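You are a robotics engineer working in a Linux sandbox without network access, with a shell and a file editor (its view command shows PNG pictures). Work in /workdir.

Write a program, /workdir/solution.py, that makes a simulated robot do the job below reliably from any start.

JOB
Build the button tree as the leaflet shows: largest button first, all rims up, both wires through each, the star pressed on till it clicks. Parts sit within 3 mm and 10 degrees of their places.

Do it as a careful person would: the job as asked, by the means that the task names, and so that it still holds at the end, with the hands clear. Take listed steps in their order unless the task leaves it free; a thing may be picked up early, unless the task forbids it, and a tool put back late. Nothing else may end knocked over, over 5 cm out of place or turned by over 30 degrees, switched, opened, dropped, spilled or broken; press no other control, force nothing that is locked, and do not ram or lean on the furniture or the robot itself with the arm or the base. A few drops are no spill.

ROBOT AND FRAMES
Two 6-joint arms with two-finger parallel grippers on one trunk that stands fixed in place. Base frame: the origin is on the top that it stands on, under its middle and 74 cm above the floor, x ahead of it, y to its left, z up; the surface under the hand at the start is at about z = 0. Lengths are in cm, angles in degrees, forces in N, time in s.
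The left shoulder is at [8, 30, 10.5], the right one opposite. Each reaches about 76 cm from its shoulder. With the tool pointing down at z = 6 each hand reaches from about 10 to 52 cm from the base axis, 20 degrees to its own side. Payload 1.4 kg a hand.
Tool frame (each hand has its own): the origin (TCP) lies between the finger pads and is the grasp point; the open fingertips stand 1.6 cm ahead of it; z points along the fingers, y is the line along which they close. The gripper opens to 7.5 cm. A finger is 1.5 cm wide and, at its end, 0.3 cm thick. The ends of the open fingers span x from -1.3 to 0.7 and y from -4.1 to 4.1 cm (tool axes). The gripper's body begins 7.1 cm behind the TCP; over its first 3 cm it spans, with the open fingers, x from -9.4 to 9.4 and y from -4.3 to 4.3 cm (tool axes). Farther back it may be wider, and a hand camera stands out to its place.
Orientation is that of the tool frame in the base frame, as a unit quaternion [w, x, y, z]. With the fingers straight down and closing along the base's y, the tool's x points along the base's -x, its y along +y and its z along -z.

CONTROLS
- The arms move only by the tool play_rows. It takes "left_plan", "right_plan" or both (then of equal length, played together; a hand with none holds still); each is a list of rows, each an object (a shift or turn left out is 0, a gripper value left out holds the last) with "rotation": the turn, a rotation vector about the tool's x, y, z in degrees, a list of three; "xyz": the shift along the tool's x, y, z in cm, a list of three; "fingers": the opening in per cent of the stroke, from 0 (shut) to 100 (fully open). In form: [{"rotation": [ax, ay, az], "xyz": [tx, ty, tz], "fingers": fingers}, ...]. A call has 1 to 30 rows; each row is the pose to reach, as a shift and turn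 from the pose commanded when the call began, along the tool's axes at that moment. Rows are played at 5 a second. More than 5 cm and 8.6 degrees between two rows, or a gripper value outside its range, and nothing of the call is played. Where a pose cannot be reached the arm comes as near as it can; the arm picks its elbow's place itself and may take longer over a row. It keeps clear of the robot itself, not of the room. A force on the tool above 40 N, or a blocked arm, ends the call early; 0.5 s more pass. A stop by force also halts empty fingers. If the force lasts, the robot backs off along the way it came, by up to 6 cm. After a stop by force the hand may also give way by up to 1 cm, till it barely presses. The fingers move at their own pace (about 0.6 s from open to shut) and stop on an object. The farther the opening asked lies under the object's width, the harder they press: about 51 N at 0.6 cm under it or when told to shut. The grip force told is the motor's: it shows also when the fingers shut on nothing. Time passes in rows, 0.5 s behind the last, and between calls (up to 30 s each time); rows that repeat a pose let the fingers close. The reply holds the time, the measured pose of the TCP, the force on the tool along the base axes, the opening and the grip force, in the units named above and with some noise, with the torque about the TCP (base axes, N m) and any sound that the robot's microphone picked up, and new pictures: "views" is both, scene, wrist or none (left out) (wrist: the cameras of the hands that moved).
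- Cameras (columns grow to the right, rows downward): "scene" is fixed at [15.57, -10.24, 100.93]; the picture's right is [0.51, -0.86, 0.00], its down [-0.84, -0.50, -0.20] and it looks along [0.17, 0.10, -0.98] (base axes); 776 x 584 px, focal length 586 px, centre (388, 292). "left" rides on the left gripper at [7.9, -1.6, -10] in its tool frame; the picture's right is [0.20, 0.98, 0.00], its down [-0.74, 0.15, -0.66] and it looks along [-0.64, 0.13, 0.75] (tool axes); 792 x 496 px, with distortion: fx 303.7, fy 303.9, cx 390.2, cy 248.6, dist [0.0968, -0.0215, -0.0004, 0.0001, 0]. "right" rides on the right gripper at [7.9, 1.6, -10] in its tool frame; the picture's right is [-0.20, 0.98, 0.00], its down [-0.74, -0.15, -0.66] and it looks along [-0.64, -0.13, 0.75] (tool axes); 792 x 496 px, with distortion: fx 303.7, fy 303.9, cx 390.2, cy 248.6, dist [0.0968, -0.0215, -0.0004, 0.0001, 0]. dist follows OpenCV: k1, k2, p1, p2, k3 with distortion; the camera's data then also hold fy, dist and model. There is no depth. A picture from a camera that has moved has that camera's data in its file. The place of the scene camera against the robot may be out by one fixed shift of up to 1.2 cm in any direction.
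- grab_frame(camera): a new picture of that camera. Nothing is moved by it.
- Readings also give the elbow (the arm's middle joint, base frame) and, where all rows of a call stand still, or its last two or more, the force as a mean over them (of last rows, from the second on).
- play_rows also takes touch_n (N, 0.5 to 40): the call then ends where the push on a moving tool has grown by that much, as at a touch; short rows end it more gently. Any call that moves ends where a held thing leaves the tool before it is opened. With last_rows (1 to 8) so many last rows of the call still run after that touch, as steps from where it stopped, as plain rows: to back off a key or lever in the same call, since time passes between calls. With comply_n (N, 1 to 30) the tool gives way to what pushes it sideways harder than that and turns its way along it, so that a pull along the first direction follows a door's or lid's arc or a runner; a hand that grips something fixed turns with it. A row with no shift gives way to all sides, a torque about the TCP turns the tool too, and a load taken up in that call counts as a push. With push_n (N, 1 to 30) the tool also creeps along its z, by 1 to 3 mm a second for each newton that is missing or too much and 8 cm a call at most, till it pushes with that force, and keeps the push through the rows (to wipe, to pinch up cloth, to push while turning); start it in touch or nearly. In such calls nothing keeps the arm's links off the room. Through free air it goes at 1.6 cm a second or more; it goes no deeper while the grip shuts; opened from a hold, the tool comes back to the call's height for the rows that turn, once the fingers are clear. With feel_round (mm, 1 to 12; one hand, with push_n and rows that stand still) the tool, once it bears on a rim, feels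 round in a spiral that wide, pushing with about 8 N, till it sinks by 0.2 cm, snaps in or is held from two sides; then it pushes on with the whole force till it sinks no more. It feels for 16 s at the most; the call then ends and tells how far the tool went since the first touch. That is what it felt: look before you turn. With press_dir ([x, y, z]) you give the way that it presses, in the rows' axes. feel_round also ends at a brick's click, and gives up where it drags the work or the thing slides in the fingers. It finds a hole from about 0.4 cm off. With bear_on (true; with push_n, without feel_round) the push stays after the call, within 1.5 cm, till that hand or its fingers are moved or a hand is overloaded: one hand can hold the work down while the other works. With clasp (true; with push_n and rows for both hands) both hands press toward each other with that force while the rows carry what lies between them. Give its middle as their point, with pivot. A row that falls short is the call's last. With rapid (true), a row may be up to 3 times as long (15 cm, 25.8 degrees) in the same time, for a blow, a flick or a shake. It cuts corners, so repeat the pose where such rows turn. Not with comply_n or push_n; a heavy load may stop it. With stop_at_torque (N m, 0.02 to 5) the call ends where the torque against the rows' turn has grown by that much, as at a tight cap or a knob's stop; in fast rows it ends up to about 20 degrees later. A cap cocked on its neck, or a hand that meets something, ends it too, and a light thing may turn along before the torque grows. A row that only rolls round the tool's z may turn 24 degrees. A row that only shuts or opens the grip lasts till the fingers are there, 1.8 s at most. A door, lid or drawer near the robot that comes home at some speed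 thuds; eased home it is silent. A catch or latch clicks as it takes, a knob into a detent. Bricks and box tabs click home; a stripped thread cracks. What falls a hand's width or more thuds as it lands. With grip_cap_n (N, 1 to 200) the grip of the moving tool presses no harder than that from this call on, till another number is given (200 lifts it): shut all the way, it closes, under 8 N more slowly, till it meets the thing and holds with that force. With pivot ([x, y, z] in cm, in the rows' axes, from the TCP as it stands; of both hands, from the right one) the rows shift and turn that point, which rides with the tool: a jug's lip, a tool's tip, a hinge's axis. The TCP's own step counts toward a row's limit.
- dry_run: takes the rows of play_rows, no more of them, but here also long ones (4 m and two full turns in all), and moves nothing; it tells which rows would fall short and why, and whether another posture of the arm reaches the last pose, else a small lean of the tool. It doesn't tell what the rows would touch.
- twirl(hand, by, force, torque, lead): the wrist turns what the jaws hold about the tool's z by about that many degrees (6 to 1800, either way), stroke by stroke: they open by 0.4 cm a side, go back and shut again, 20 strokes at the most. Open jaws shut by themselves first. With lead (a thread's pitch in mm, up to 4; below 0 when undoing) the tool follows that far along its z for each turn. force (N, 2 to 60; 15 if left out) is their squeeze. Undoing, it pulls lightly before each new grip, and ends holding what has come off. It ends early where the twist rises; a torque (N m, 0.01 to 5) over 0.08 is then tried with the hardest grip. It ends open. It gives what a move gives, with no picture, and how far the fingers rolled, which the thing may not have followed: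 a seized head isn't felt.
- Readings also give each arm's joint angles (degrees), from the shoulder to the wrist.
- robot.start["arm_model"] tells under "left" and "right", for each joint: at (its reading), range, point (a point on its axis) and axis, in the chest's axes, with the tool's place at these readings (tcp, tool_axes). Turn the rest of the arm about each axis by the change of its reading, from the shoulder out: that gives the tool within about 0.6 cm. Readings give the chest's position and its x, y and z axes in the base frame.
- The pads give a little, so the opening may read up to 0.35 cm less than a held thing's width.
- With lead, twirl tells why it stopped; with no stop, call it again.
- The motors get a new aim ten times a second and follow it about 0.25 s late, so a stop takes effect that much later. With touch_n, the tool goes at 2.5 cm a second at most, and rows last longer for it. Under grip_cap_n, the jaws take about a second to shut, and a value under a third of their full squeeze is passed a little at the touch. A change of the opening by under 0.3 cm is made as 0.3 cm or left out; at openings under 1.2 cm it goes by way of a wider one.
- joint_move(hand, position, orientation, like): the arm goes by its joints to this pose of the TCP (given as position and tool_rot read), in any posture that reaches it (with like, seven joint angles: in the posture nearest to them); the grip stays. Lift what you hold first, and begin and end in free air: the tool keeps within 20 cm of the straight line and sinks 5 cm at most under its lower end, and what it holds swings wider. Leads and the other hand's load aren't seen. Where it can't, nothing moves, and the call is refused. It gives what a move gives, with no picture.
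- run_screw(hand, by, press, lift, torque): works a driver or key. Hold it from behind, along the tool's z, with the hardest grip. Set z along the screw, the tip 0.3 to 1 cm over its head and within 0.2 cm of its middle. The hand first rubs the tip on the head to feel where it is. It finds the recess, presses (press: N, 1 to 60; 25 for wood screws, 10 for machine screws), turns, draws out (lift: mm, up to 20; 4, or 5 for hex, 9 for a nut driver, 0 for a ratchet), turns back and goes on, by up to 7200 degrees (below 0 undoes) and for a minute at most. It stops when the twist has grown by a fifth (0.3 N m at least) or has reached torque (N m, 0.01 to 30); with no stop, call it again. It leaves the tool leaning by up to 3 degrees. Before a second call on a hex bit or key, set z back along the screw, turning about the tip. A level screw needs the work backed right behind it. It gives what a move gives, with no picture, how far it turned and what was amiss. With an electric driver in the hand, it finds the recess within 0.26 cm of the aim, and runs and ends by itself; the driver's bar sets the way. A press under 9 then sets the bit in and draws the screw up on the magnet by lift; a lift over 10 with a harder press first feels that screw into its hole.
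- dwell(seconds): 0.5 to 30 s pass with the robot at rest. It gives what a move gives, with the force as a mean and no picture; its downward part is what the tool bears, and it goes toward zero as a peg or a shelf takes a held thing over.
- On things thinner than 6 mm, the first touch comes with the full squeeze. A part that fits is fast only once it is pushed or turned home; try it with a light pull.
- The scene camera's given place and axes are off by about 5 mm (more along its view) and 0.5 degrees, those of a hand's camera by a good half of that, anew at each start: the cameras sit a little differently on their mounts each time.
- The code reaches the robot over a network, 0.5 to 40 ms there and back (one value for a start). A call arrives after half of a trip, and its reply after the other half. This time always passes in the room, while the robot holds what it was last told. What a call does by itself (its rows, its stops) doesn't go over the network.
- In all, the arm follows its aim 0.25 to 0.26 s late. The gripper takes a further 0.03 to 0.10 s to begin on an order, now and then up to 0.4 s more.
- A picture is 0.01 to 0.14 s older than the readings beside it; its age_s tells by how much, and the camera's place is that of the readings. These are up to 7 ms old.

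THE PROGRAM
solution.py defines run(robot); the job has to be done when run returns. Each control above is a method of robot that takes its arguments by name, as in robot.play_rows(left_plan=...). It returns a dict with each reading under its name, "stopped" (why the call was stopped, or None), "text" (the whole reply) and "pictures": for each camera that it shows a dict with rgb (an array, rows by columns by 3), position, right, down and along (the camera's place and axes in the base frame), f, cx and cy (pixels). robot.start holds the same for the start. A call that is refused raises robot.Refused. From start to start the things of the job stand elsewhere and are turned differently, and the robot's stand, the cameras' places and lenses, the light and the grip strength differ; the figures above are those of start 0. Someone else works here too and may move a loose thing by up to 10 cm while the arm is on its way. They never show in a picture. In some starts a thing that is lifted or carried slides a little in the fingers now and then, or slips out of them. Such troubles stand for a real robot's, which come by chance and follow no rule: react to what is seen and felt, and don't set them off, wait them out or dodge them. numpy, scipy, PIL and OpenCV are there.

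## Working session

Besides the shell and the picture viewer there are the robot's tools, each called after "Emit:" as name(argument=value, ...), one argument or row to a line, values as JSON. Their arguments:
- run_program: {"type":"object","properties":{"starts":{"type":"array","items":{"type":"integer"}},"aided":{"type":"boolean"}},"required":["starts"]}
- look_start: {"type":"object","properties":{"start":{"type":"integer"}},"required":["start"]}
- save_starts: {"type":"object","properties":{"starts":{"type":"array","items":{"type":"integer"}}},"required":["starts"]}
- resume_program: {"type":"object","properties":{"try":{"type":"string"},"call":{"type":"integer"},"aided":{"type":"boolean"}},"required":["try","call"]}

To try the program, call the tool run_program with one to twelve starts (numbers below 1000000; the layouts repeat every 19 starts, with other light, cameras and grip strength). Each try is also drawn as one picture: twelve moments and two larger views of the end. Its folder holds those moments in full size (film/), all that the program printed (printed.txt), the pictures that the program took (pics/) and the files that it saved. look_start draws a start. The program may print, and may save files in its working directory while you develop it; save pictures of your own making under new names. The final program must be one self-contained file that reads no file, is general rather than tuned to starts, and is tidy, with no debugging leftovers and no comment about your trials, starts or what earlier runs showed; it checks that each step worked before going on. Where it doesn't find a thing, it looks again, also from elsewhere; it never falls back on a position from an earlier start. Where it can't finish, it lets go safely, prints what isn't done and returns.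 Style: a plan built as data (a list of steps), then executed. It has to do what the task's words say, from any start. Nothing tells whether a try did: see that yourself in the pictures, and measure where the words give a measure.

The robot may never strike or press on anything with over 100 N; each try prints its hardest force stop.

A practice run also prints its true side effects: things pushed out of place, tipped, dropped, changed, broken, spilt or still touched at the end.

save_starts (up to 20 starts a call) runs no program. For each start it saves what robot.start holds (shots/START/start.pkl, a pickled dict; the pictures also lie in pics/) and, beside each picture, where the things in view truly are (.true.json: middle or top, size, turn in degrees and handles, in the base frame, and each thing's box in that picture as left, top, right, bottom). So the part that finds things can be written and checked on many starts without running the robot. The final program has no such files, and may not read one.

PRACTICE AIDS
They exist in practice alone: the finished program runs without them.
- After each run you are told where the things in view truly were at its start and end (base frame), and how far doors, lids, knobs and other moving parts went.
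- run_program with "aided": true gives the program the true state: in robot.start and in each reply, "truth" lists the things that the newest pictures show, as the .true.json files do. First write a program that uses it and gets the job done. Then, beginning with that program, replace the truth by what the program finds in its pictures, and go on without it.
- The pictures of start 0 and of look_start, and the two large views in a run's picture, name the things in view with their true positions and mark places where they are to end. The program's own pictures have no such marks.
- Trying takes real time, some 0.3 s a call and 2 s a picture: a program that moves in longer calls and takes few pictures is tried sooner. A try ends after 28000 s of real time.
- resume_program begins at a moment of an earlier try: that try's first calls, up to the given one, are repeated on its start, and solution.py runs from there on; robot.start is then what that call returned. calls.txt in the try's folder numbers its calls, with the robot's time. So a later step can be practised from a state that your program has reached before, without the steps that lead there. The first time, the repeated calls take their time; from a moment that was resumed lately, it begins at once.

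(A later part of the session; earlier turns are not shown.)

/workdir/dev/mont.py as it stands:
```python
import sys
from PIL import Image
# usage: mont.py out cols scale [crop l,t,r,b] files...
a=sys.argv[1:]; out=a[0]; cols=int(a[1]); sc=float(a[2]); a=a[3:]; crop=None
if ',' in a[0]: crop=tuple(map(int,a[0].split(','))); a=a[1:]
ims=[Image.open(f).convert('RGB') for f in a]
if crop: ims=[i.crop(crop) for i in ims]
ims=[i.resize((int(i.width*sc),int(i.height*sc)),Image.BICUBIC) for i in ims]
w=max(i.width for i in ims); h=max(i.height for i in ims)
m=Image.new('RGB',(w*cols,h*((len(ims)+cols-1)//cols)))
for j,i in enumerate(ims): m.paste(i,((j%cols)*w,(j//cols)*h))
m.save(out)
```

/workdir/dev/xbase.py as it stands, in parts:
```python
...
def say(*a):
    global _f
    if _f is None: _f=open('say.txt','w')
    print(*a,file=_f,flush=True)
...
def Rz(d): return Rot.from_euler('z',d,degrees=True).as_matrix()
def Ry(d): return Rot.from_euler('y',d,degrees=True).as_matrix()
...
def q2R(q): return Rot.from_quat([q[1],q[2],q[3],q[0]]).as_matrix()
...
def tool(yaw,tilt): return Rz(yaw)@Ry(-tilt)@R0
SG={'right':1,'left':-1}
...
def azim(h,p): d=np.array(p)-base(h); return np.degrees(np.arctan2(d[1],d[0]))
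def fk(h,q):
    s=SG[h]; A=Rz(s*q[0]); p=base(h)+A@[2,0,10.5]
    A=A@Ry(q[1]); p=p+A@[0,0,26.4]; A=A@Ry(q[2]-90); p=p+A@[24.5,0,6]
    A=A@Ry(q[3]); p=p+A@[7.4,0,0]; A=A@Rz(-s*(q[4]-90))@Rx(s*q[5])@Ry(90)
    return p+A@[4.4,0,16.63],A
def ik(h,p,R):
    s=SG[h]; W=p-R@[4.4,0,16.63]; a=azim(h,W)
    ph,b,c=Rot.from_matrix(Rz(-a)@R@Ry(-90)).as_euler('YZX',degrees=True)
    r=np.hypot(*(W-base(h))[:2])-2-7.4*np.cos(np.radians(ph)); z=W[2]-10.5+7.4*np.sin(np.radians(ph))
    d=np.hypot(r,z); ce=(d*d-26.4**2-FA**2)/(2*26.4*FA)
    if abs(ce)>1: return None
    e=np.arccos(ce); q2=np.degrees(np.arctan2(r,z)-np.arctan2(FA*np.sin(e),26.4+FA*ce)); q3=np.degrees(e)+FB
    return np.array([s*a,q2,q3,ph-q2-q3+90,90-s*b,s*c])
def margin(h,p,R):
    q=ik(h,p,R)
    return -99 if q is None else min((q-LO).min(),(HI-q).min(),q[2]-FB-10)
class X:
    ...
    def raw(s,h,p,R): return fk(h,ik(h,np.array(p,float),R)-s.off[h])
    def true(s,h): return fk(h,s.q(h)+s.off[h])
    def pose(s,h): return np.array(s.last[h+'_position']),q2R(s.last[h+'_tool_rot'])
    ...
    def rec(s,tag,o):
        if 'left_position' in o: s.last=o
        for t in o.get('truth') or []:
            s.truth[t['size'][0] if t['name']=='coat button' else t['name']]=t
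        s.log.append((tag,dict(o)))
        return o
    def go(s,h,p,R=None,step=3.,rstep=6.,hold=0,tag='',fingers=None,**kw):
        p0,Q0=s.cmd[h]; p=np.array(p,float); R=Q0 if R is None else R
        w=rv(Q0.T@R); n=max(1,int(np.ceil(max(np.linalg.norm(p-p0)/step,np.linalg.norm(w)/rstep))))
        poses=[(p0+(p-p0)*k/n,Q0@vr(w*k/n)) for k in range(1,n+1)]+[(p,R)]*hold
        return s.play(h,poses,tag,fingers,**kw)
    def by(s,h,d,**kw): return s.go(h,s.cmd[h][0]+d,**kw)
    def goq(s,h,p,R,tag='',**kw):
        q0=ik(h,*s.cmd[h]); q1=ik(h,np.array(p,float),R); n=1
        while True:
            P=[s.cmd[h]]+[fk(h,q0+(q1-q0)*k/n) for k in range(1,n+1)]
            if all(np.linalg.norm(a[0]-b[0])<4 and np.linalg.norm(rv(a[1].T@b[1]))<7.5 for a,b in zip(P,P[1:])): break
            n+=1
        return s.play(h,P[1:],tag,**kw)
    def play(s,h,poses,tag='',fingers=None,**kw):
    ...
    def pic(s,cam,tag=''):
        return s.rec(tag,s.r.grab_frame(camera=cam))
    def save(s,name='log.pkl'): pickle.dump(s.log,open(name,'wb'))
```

```bash
cd /workdir/runs/005_start0/pics; python3 /workdir/dev/mont.py /tmp/a.png 2 1 007_right.png 029_left.png 017_right.png 018_left.png 024_right.png 025_left.png
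```

```text
(no output)
```

View /tmp/a.png

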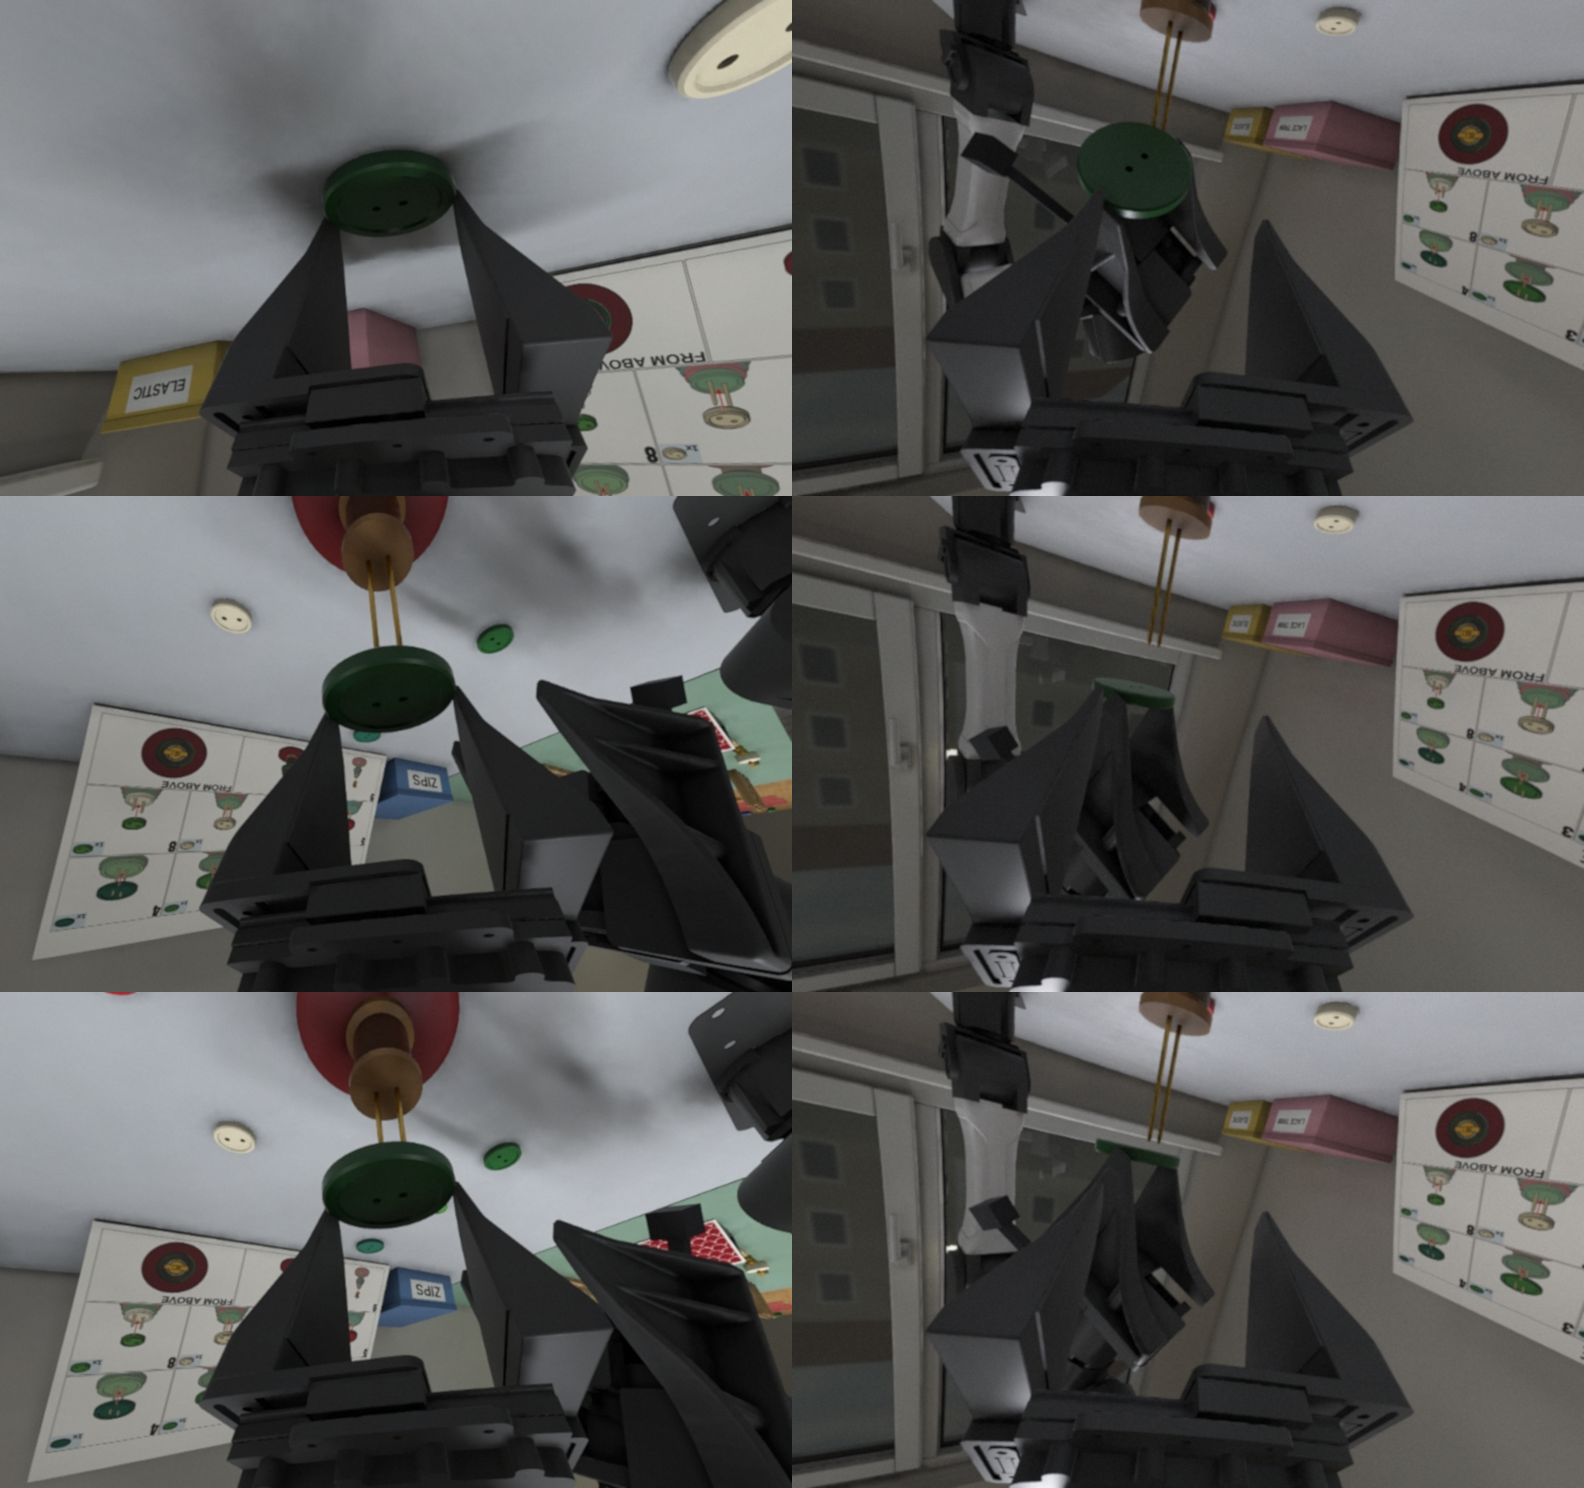

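```bash
cd /workdir/runs/005_start0/pics; python3 - <<'E'
from PIL import Image
import numpy as np
def cr(f,b,s,g=1.):
    a=np.asarray(Image.open(f).convert('RGB').crop(b)).astype(float)*g
    return Image.fromarray(np.clip(a,0,255).astype(np.uint8)).resize(((b[2]-b[0])*s,(b[3]-b[1])*s),Image.BICUBIC)
m=Image.new('RGB',(1560,1100))
m.paste(cr('029_left.png',(280,115,410,225),6,2.5),(0,0))
m.paste(cr('025_left.png',(300,100,397,180),8,2),(780,0))
m.paste(cr('007_right.png',(662,0,792,73),6),(0,660))
m.paste(cr('024_right.png',(312,148,467,240),5,3),(780,640))
m.save('/tmp/a.png')
E
```

```text
(no output)
```

View /tmp/a.png

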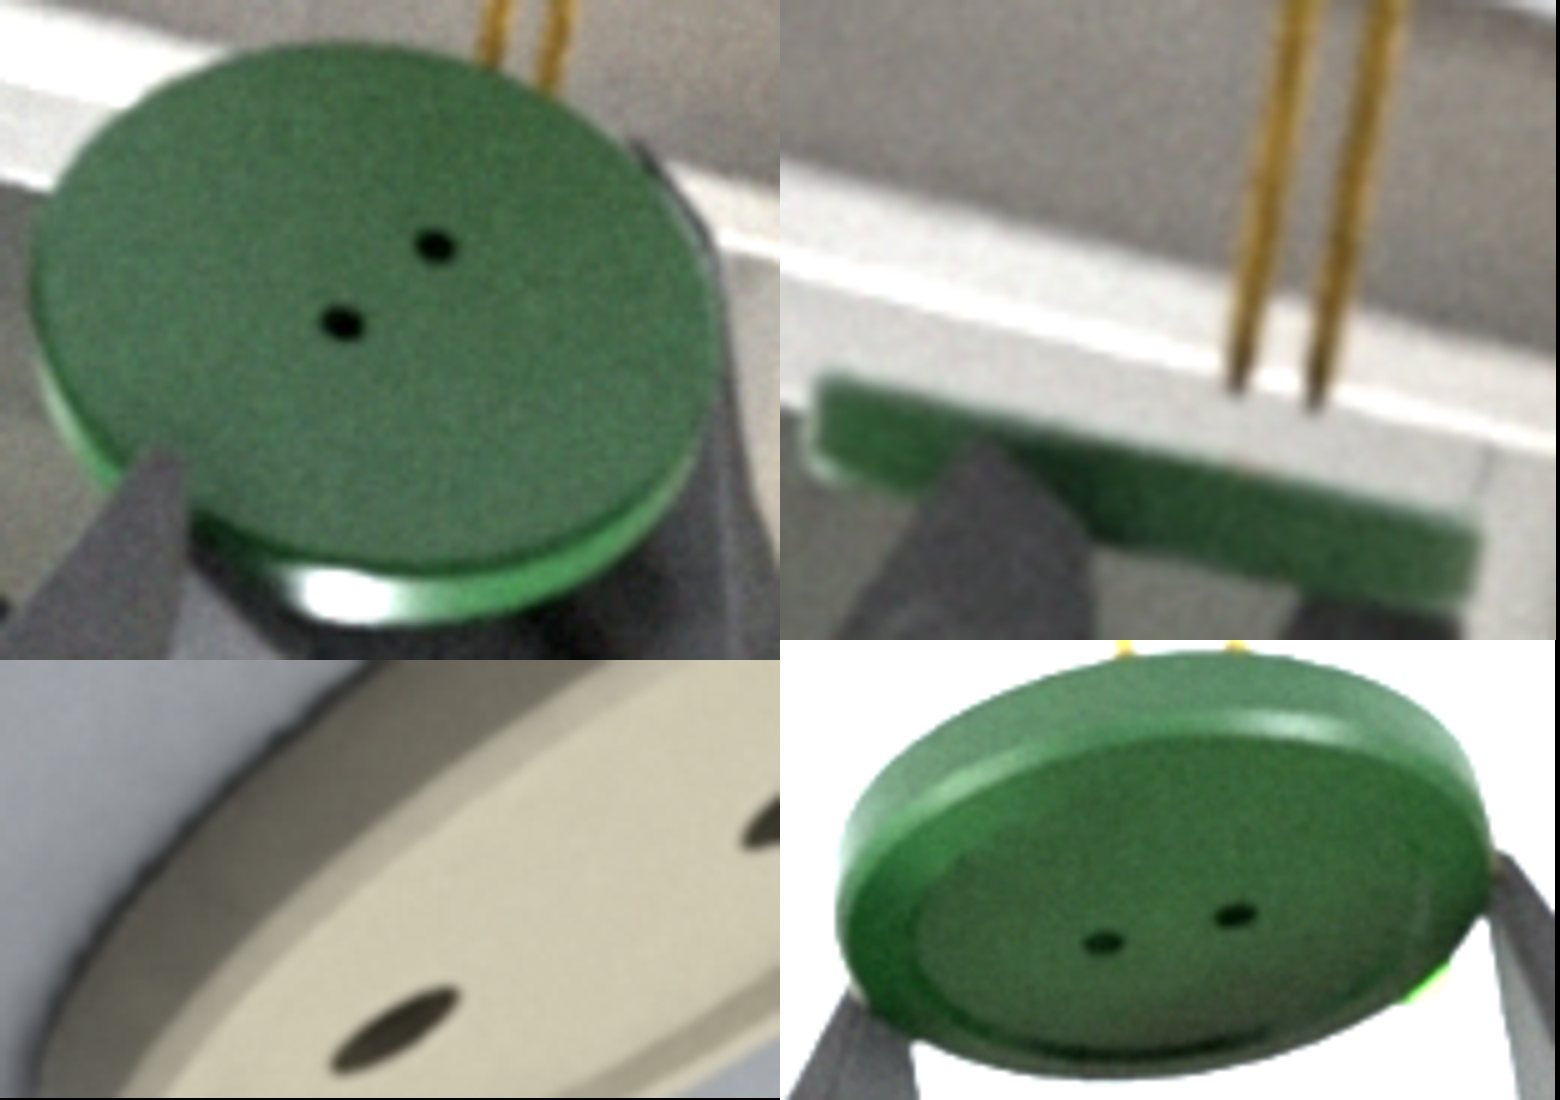

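```bash
cd /workdir/dev
cat > e4.py <<'E'
def run(robot):
    x=X(robot); x.off['right']=np.array([-1.7,0.7,-0.2,2.2,-1.6,-1.1]); x.off['left']=np.array([-.3,1.5,-1,3,1.8,-2.2])
    def to(h,p,R,tag,q=True,**kw):
        p1,R1=x.raw(h,p,R); say('margin',margin(h,p1,R1))
        return (x.goq if q else x.go)(h,p1,R1,tag=tag,**kw)
    def fix(h,p,R,tag,**kw):
        pt,Rt=x.true(h); c,C=x.cmd[h]
        return x.go(h,c+p-pt,R@Rt.T@C,tag=tag,**kw)
    def camto(h,c,yaw,tilt,tag,**kw):
        R=tool(yaw,tilt); return to(h,np.array(c)-R@[7.9,1.6*SG[h],-10],R,tag,**kw)
    st=np.array([20.7,1.7,0]); h='right'
    to(h,[33,-10,18],tool(35,20),'p0')
    q0=ik(h,*x.cmd[h]); stairs=[]
    for j in range(6):
        a=(.15,.2,.2,.35,.35,.35)[j]
        for k in (1,2,3,4,5,4,3,2,1,0,-1,-2,-3,-2,-1,0):
            q=q0.copy(); q[j]+=k*a; x.play(h,[fk(h,q)],tag='stair'); stairs.append((j,k*a,ik(h,*x.pose(h))-q0))
    pickle.dump(stairs,open('stairs.pkl','wb'))
    # finger side views
    to('left',[32,22,20],tool(-10,40),'l0')
    camto('left',[36,14,17],-90,60,'lview')
    to(h,[36,-7,15],tool(0,20),'f0',fingers=0); x.pic('left','fingers0'); x.pic('right','fingers0')
    to(h,[36,-7,15],tool(0,20),'f1',fingers=50); x.pic('left','fingers50'); x.pic('right','fingers50')
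    to(h,[36,-7,15],tool(90,20),'f2',fingers=50); x.pic('left','fingers50b')
    to(h,[33,-12,20],tool(20,20),'f3',fingers=100)
    to('left',[30,20,22],tool(-40,40),'l0')
    camto('left',st+Rz(-75)@[-22,0,7],-75,52,'side',views='wrist')
    camto('left',st+Rz(-75)@[-21,0,14],-75,45,'side2',views='wrist')
    camto('left',st+Rz(-75)@[-23,0,13.5],-75,66,'obs',views='wrist')
    # star
    ax=Rz(54)@Ry(13)@[1,0,0]; foot=np.array([12.2,-15.6,.9])-1.45*ax; R=tool(54,-25); tip=R@[-.1,0,.8]
    to(h,[20,-14,16],tool(54,-5),'s0',fingers=60)
    to(h,foot-tip+[0,0,7],R,'s1'); fix(h,foot-tip+[0,0,7],R,'s1',views='both')
    to(h,foot-tip+[0,0,2],R,'s2',q=False); fix(h,foot-tip+[0,0,2],R,'s2',views='wrist')
    x.by(h,np.array([0,0,-2.]),step=.4,touch_n=5,tag='down',views='wrist')
    x.by(h,np.zeros(3),fingers=0,tag='grip',views='wrist'); say(x.truth['tree star'],x.true(h))
    x.by(h,np.array([2,2,7.]),tag='lift',views='wrist'); say(x.truth['tree star'],x.true(h))
    to(h,[26,-12,18],tool(50,10),'up',views='wrist')
    to(h,[24,-6,20],tool(50,50),'up2',views='wrist')
    R=tool(48,78)
    for z in (18,15.5,14.6):
        p=st+[0,0,z]-R@[-.1,0,.8]; to(h,p,R,f'over{z}',q=z==18); fix(h,p,R,f'over{z}',views='both'); x.pic('left',f'obs{z}'); say(x.truth['tree star'],x.true(h))
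    x.save()
E
cat xbase.py e4.py > ../solution.py
```

```text
(no output)
```

Emit:
run_program(
  starts=[0],
  aided=true,
)

```text
start 0: the program ran to its end; ended at 106 s after 131 calls; force stops 0; side effects: bt star is still touched; picture: runs/006_start0/film.png
truly, at the start (base frame, cm): tree stand middle [20.7, 1.7, 6.4], turned 138.0 degrees; coat button middle [37.4, -15.0, 0.4], turned 80.0 degrees; coat button middle [38.2, 12.8, 0.4], turned -137.0 degrees; coat button middle [49.8, 20.4, 0.4], turned -172.0 degrees; coat button middle [25.8, -11.7, 0.4], turned 49.0 degrees; coat button middle [24.1, 20.3, 0.4], turned -93.0 degrees; coat button middle [35.5, -3.4, 0.4], turned 117.0 degrees; coat button middle [35.0, 21.6, 0.4], turned 11.0 degrees; tree star middle [12.2, -15.6, 0.9], turned 144.0 degrees; stock box middle [66.5, -32.5, 4.1], turned -90.0 degrees; stock box middle [66.5, 39.5, 4.1], turned -90.0 degrees; leaflet middle [66.3, 8.5, 13.3], turned -88.0 degrees; stock box middle [66.5, -52.5, 4.1], turned -90.0 degrees
truly, at the end (base frame, cm): tree stand middle [20.8, 1.8, 6.4], turned 138.0 degrees; coat button middle [37.4, -15.0, 0.4], turned 80.0 degrees; coat button middle [38.2, 12.8, 0.4], turned -137.0 degrees; coat button middle [49.8, 20.4, 0.4], turned -172.0 degrees; coat button middle [25.8, -11.7, 0.4], turned 49.0 degrees; coat button middle [24.1, 20.3, 0.4], turned -93.0 degrees; coat button middle [35.5, -3.4, 0.4], turned 117.0 degrees; coat button middle [35.0, 21.6, 0.4], turned 11.0 degrees; tree star middle [20.8, 1.5, 15.7], turned 128.0 degrees
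```

```bash
cd /workdir/runs; cd $(ls -d 0* | tail -1); pwd; grep -v -E "^(left_|right_|chest|margin|stair|       )" say.txt | cut -c1-170 | tail -32; ls pics/*.png | tr '\n' ' ' | sed 's/pics.//g;s/.png//g'; python3 -c "
import pickle,numpy as np
np.set_printoptions(precision=2,suppress=True,linewidth=200)
S=pickle.load(open('stairs.pkl','rb'))
print()
for j in range(6): print(j,np.array([s[1]-s[2][j] for s in S if s[0]==j]))"
```

```text
/workdir/runs/006_start0
lview left at [37.39  1.18 19.81] err [ 0.16  0.38 -0.25] [1.25 1.34 1.72] F [-1.2, 0.7, -1.8] w 7.5 0.0 t 74.4
f0 right at [35.98 -5.94 15.61] err [-0.23 -0.06  0.09] [-0.13  0.41  2.05] F [-1.7, -2.1, -1.1] w 0.0 34.1 t 75.9
f1 right at [36.09 -5.96 15.6 ] err [-0.12 -0.08  0.08] [0.08 0.2  0.45] F [0.2, -0.7, -0.4] w 3.81 0.0 t 77.0
f2 right at [36.24 -6.11 15.43] err [ 0.09 -0.1   0.  ] [-0.03 -0.37 -1.92] F [-2.6, -1.6, -2.1] w 3.81 0.1 t 80.2
f3 right at [ 33.43 -10.84  20.49] err [0.13 0.23 0.02] [0.16 0.04 2.12] F [2.3, 0.8, 0.8] w 7.5 0.0 t 82.7
l0 left at [30.5  18.78 23.03] err [ 0.31 -0.33  0.32] [-0.59 -1.28 -1.59] F [0.5, -0.3, 1.5] w 7.5 0.0 t 84.8
side left at [19.4  10.74  7.52] err [-0.28  0.49 -0.29] [1.8  1.94 1.18] F [0.4, -0.5, 0.2] w 7.5 0.0 t 86.5
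side2 left at [20.15  8.53 13.72] err [ 0.28 -0.78  0.51] [-2.32 -1.77 -1.06] F [-0.3, -0.1, -1.0] w 7.5 0.1 t 87.5
obs left at [19.37 12.02 17.05] err [ 0.17  0.17 -0.34] [1.17 0.91 1.95] F [0.0, 0.3, 0.8] w 7.5 0.1 t 88.6
s0 right at [ 20.58 -13.05  15.9 ] err [ 0.29  0.18 -0.06] [ 0.25 -0.83 -1.22] F [0.7, 1.1, 1.0] w 4.51 0.0 t 90.3
s1 right at [ 12.17 -16.21   8.9 ] err [ 0.41 -0.28  0.34] [-0.32  0.11  1.07] F [0.6, -0.3, 0.6] w 4.51 0.1 t 91.4
s1 right at [ 11.62 -15.89   8.37] err [ 0.25 -0.23  0.17] [-0.5  -0.14  1.06] F [0.8, 0.2, 0.9] w 4.51 0.2 t 92.1
s2 right at [ 11.56 -16.24   3.96] err [-0.22 -0.35  0.39] [-0.97  0.23 -0.65] F [0.8, -0.2, 0.1] w 4.51 0.0 t 93.0
s2 right at [ 11.94 -15.78   3.4 ] err [-0.07 -0.19  0.26] [-0.46  0.09 -0.63] F [-0.7, -0.5, 0.3] w 4.51 0.2 t 93.8
   ! ["stopped in row 5 (right hand): the force on the tool changed by as much as was asked; the commanded pose now lies on the row's line, as far along as the tool got"]
STOP stopped in row 5 (right hand): the force on the tool changed by as much as was asked; the commanded pose now lies on the row's line, as far along as the tool got
down right at [ 11.7  -15.81   1.61] err [-0.31 -0.22  0.47] [-0.78  0.99 -0.53] F [-0.3, -0.4, 1.1] w 4.51 0.1 t 95.7
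grip right at [ 11.58 -16.     1.8 ] err [-0.12 -0.19  0.19] [-0.67  0.31  0.07] F [-1.3, -1.8, 0.0] w 2.32 51.5 t 96.6
{'name': 'tree star', 'centre': [12.7, -15.9, 0.9], 'size': [3.6, 2.4, 4.4], 'yaw': 151.0, 'tilt': 104, 'foot_top_z': [-1.1, 2.9]} (array([ 11.3 , -16.66,   2.26]), array
lift right at [ 14.   -13.32   8.04] err [ 0.3   0.49 -0.57] [ 1.18 -1.03 -0.74] F [-1.0, -0.7, -0.8] w 2.32 51.0 t 97.7
{'name': 'tree star', 'centre': [15.1, -13.1, 7.1], 'size': [3.6, 2.4, 4.4], 'yaw': 149.0, 'tilt': 102, 'foot_top_z': [5.2, 9.1]} (array([ 13.81, -14.  ,   8.4 ]), array(
up right at [ 25.94 -10.98  17.97] err [-0.33  0.17 -0.28] [-0.46  0.54 -0.62] F [1.2, 1.1, -1.4] w 2.32 51.0 t 99.2
up2 right at [23.63 -5.55 20.47] err [-0.26 -0.3  -0.36] [-1.57  0.17  0.77] F [0.8, -0.4, 1.3] w 2.32 51.5 t 101.0
over18 right at [19.24  1.38 18.  ] err [-0.33 -0.1  -1.13] [-4.05  0.08  1.92] F [-0.2, 1.2, 0.3] w 2.32 51.0 t 102.3
over18 right at [19.7   1.71 19.88] err [-0.21  0.05 -0.4 ] [-2.01 -0.56  0.9 ] F [-0.4, -1.9, 0.1] w 2.32 50.9 t 103.0
{'name': 'tree star', 'centre': [20.9, 1.7, 19.9], 'size': [3.6, 2.4, 4.4], 'yaw': 127.0, 'tilt': 2, 'foot_top_z': [17.5, 22.2]} (array([20.33,  1.37, 18.82]), array([[-0
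over15.5 right at [19.55  1.39 16.52] err [-0.02 -0.11 -0.11] [-0.87 -0.15 -0.46] F [-0.9, 0.0, 0.4] w 2.32 50.8 t 104.0
over15.5 right at [19.62  1.48 16.61] err [ 0.02 -0.15 -0.12] [-0.85 -0.08 -0.13] F [0.3, 1.7, 1.4] w 2.32 50.5 t 104.7
{'name': 'tree star', 'centre': [20.6, 1.5, 16.5], 'size': [3.6, 2.4, 4.4], 'yaw': 129.0, 'tilt': 3, 'foot_top_z': [14.1, 18.8]} (array([20.21,  1.08, 15.53]), array([[-0
over14.6 right at [19.43  1.49 15.49] err [-0.14 -0.01 -0.24] [-0.78  0.26  0.6 ] F [0.3, 0.2, 1.1] w 2.3 51.0 t 105.5
over14.6 right at [19.59  1.56 15.76] err [-0.12  0.02 -0.22] [-0.63  0.03  0.46] F [0.5, -0.8, 1.7] w 2.3 51.6 t 106.2
{'name': 'tree star', 'centre': [20.8, 1.5, 15.7], 'size': [3.6, 2.4, 4.4], 'yaw': 128.0, 'tilt': 3, 'foot_top_z': [13.4, 18.0]} (array([20.14,  1.2 , 14.74]), array([[-0
000_left 000_right 000_scene 114_left 115_right 117_left 118_right 121_left 124_left 126_left 127_left 130_right 130_scene 132_right 133_right 134_right 135_right 137_right 138_right 140_right 140_scene 141_left 143_right 143_scene 144_left 146_right 146_scene 147_left 
0 [-0.19 -0.04 -0.01  0.13  0.16  0.17  0.08  0.07 -0.04 -0.07 -0.05  0.1   0.03  0.12  0.06  0.01]
1 [ 0.39  0.46  0.64  0.83  0.88  0.56  0.34  0.28 -0.04 -0.13 -0.22 -0.01 -0.23 -0.02  0.25  0.34]
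2 [-0.11 -0.48 -0.25 -0.11  0.02 -0.2  -0.07  0.39  0.03  0.05 -0.22 -0.42 -0.11  0.11 -0.26  0.03]
3 [ 0.42  0.71  0.87  0.65  0.83  0.38  0.15 -0.34 -0.67 -1.02 -0.6  -0.58 -0.27  0.2   0.31  0.51]
4 [ 0.3   0.57  0.7   0.66  0.66  0.04 -0.21 -0.42 -0.79 -0.44 -0.6  -0.44 -0.61 -0.19  0.    0.48]
5 [ 0.51  0.52  0.72  0.81  0.83  0.37  0.05 -0.2  -0.46 -0.73 -0.63 -0.6  -0.61 -0.26  0.05  0.33]
```

```bash
cd /workdir/runs/006_start0; python3 - <<'E'
import pickle,sys; sys.path.insert(0,'/workdir/dev')
from xbase import *
L=pickle.load(open('log.pkl','rb')); S=pickle.load(open('stairs.pkl','rb'))
O=[o for t,o in L if t=='stair']
Q=np.array([np.array(o['right_joint angles'])[[0,1,3,4,5,6]] for o in O])
q0=ik('right',np.array(O[0]['right_position']),q2R(O[0]['right_tool_rot']))-S[0][2]
for j in range(6): print(j,np.array([s[1]-(Q[i,j]-q0[j]) for i,s in enumerate(S) if s[0]==j]))
print(Q[:16].std(0), np.std([o['right_position'] for o in O[-5:-1]],axis=0))
E
cd pics; python3 /workdir/dev/mont.py /tmp/a.png 2 1 114_left.png 117_left.png 121_left.png 124_left.png 132_right.png 135_right.png; python3 /workdir/dev/mont.py /tmp/b.png 2 1 140_right.png 141_left.png 146_right.png 147_left.png
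```

```text
0 [-0.15  0.   -0.05  0.1   0.15  0.1   0.15  0.1   0.05  0.   -0.05  0.1   0.05  0.1   0.05  0.  ]
1 [ 0.23  0.43  0.63  0.83  0.83  0.53  0.33  0.23  0.03 -0.07 -0.27 -0.07 -0.27 -0.07  0.23  0.33]
2 [-0.2 -0.6 -0.2 -0.2 -0.1 -0.3 -0.1  0.3  0.   0.1 -0.2 -0.4  0.   0.2 -0.2  0. ]
3 [ 0.32  0.67  0.72  0.77  0.82  0.47  0.02 -0.33 -0.68 -0.93 -0.58 -0.63 -0.28  0.17  0.42  0.67]
4 [ 0.3   0.55  0.6   0.55  0.7  -0.05 -0.2  -0.55 -0.8  -0.45 -0.7  -0.45 -0.7  -0.25  0.1   0.35]
5 [ 0.46  0.51  0.76  0.81  0.76  0.41  0.06 -0.29 -0.54 -0.79 -0.64 -0.59 -0.64 -0.29 -0.04  0.31]
[0.34 0.05 0.08 0.08 0.02 0.  ] [0.01 0.01 0.01]
```

View /tmp/a.png

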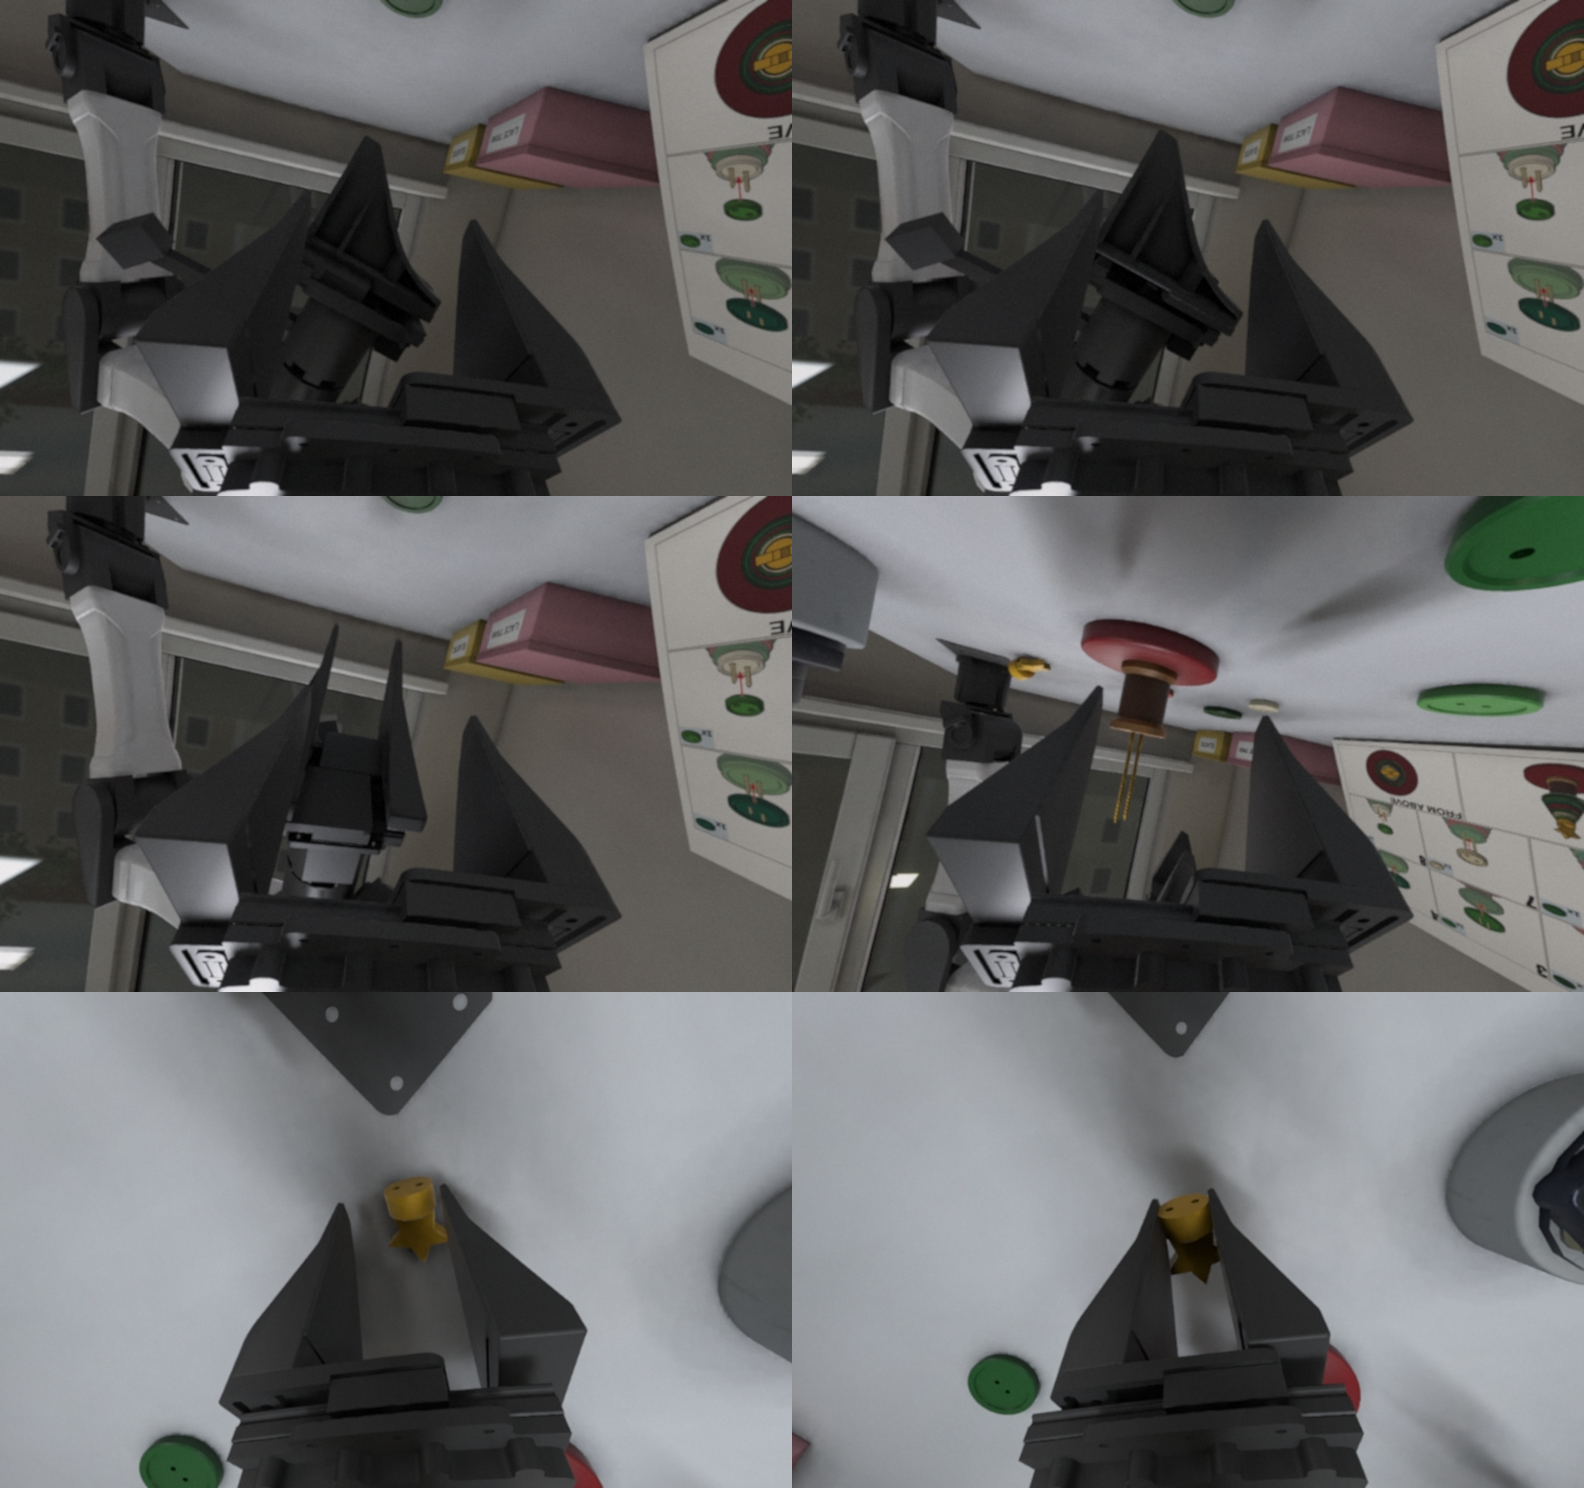

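View /tmp/b.png

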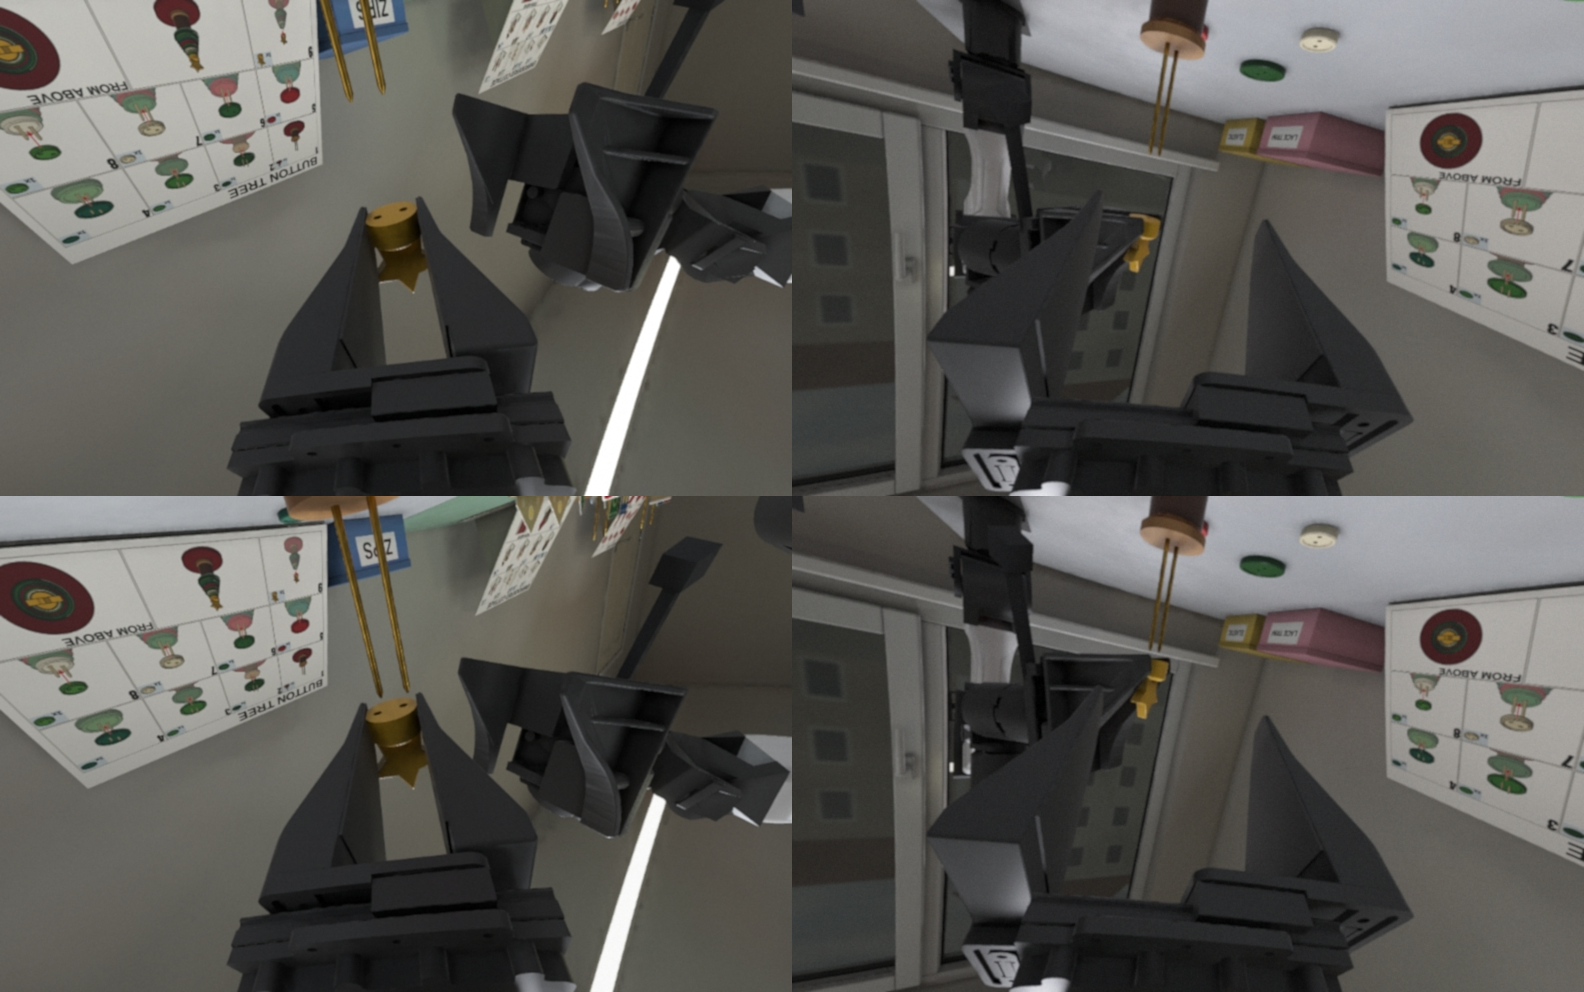

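```bash
cd /workdir/dev
cat > e5.py <<'E'
def run(robot):
    x=X(robot); h='right'; out=[]
    for p,R in (([34,-12,17],tool(33,20)),([48,-22,17],tool(40,28)),([36,-14,17],tool(30,75))):
        p=np.array(p,float); x.goq(h,p+[0,0,1],R)
        for n,hold in ((1,0),(3,0),(8,0),(3,3)):
            x.go(h,p+[0,0,1.5],R); x.go(h,p,R,step=.4); E=[x.pose(h)[0]-p]; S=[]
            for k in range(1,9):
                x.go(h,p-[0,0,.25*k],R,step=.2501/n,hold=hold); E.append(x.pose(h)[0]-x.cmd[h][0])
                if k in(3,6):
                    a=x.pose(h)[0]; x.rec('dw',robot.dwell(seconds=1.5)); S.append(x.pose(h)[0]-a)
            az=azim(h,p); E=np.array(E)@Rz(az)*10
            print('rows',n,hold,'rad',E[:,0].round(1),'tan',E[:,1].round(1),'z',E[:,2].round(1),'settle',(np.array(S)@Rz(az)*10).round(1).ravel())
E
cat xbase.py e5.py > ../solution.py
```

```text
(no output)
```

Emit:
run_program(
  starts=[1],
)

```text
start 1: the program ran to its end; ended at 216 s after 147 calls; force stops 0; side effects: none; picture: runs/007_start1/film.png
truly, at the start (base frame, cm): tree stand middle [39.2, 2.0, 6.4], turned -8.0 degrees; coat button middle [37.5, -24.8, 0.4], turned 88.0 degrees; coat button middle [25.6, -7.5, 0.4], turned 70.0 degrees; coat button middle [42.7, 19.8, 0.4], turned 14.0 degrees; coat button middle [12.7, -10.7, 0.4], turned 23.0 degrees; coat button middle [34.3, 25.3, 0.4], turned -178.0 degrees; coat button middle [48.1, -9.0, 0.4], turned -135.0 degrees; coat button middle [50.9, 1.3, 0.4], turned 151.0 degrees; tree star middle [33.2, -14.9, 0.9], turned -175.0 degrees; stock box middle [66.5, -32.5, 4.1], turned -90.0 degrees; stock box middle [66.5, 39.5, 4.1], turned -90.0 degrees; leaflet middle [66.0, 7.3, 13.3],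 turned -84.0 degrees; stock box middle [66.5, -52.5, 4.1], turned -90.0 degrees
truly, at the end (base frame, cm): tree stand middle [39.2, 2.0, 6.4], turned -8.0 degrees; coat button middle [25.6, -7.5, 0.4], turned 70.0 degrees; coat button middle [42.7, 19.8, 0.4], turned 14.0 degrees; coat button middle [12.7, -10.7, 0.4], turned 23.0 degrees; coat button middle [34.3, 25.3, 0.4], turned -178.0 degrees; coat button middle [48.1, -9.0, 0.4], turned -135.0 degrees; coat button middle [50.9, 1.3, 0.4], turned 151.0 degrees; tree star middle [33.2, -14.9, 0.9], turned -175.0 degrees; stock box middle [66.5, 39.5, 4.1], turned -90.0 degrees; leaflet middle [66.0, 7.3, 13.3], turned -84.0 degrees; stock box middle [66.5, -32.5, 4.1], turned -90.0 degrees
rows 1 0 rad [-2.5 -2.4 -2.1 -1.8 -2.3 -2.  -2.4 -1.9 -2.4] tan [1.  1.1 1.4 1.5 1.1 1.4 1.1 1.1 0.8] z [-0.5 -0.8 -0.1 -0.3 -0.8 -0.2 -0.8 -0.2 -0.9] settle [0.3 0.1 0.  0.4 0.1 0. ]
rows 3 0 rad [-3.2 -2.2 -2.3 -2.6 -3.1 -2.7 -2.9 -2.4 -2.5] tan [1.5 1.5 1.2 1.1 0.7 1.2 0.8 1.6 1.3] z [-0.3  0.3  0.  -0.4 -0.4  0.3  0.   0.4  0.3] settle [0.  0.  0.  0.1 0.3 0. ]
rows 8 0 rad [-2.9 -2.3 -2.4 -2.4 -2.5 -2.6 -2.4 -2.6 -3.1] tan [1.8 1.2 1.1 1.2 1.1 0.9 0.8 1.2 0.6] z [ 0.2  0.5  0.6  0.1  0.6  0.6 -0.1  0.6  0.2] settle [ 0.1  0.   0.   0.1 -0.1  0. ]
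rows 3 3 rad [-3.9 -3.  -2.5 -3.1 -2.9 -3.  -3.7 -3.2 -3.3] tan [0.5 0.7 1.  1.3 1.3 1.2 1.1 1.  1.2] z [-0.1  0.3 -0.1  0.2  1.   0.6  0.3  0.7  0.6] settle [0. 0. 0. 0. 0. 0.]
rows 1 0 rad [-3.2 -3.8 -3.8 -2.9 -2.9 -3.4 -3.8 -4.3 -4.6] tan [-1.4 -2.2 -1.7 -1.6 -1.5 -1.8 -2.  -1.5 -2. ] z [-0.6 -1.2 -0.8 -0.1 -0.4 -1.7 -1.4 -1.4 -1.2] settle [-0.1 -0.2 -1.   0.3 -0.1  0. ]
rows 3 0 rad [-4.4 -3.3 -2.9 -3.7 -3.8 -4.  -3.7 -3.3 -3.4] tan [-1.7 -1.7 -2.  -1.7 -2.  -2.1 -2.  -1.7 -2.1] z [-0.7 -1.  -0.4 -0.7 -1.2 -1.6 -1.1  0.1 -0.3] settle [ 0.2  0.2  0.   0.2 -0.   0. ]
rows 8 0 rad [-3.8 -3.9 -4.2 -3.4 -4.2 -3.8 -3.5 -3.  -3.7] tan [-1.9 -2.4 -2.1 -2.  -1.9 -1.5 -1.8 -2.1 -2. ] z [-1.1 -0.5 -1.1 -0.5 -1.2 -0.1 -0.2  0.5 -0.3] settle [-0.1  0.   0.   0.   0.  -0.1]
rows 3 3 rad [-4.  -3.9 -3.9 -3.7 -4.3 -4.1 -4.1 -4.4 -3.6] tan [-2.  -2.4 -2.2 -1.8 -2.1 -2.3 -1.8 -2.1 -2.1] z [-0.9 -0.6 -0.8 -0.8 -0.3 -0.9 -0.7 -0.7 -0.5] settle [-0.1  0.   0.  -0.1  0.   0. ]
rows 1 0 rad [-4.3 -4.7 -4.3 -4.6 -4.7 -5.  -4.2 -4.6 -5. ] tan [ 0.2  0.7 -0.2 -0.1  0.5  0.8  0.6  0.1  0.5] z [-0.4 -0.5  0.  -0.3 -0.7 -0.2 -0.4  0.2  0.5] settle [ 0.1 -0.   0.1  0.4  0.   0.5]
rows 3 0 rad [-4.5 -4.1 -4.1 -4.8 -4.6 -4.9 -5.1 -4.7 -5.2] tan [-0.6  0.8  0.2 -0.1  0.1  0.9  0.1  0.1  0.3] z [ 0.   0.5  0.5 -0.2  0.6  0.8  0.4  1.1  0.3] settle [ 0.   0.  -0.1  0.1 -0.  -0.1]
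rows 8 0 rad [-5.1 -4.9 -5.2 -4.8 -4.7 -4.9 -4.8 -5.1 -4.7] tan [ 0.1  0.7  0.5 -0.6 -0.  -0.  -0.4 -0.1  0.6] z [ 0.3  0.2 -0.2  0.4 -0.1  0.4  0.   0.9  1. ] settle [ 0.1  0.  -0.1  0.1 -0.   0.1]
rows 3 3 rad [-6.  -4.9 -4.9 -5.5 -5.1 -5.4 -5.1 -6.  -5.3] tan [ 0.8 -0.3  0.4  0.5 -0.4 -0.1  0.1  0.  -0.2] z [0.3 1.3 1.  0.3 0.8 0.8 0.6 0.3 0.6] settle [-0.1  0.  -0.2 -0.1  0.  -0.2]
```

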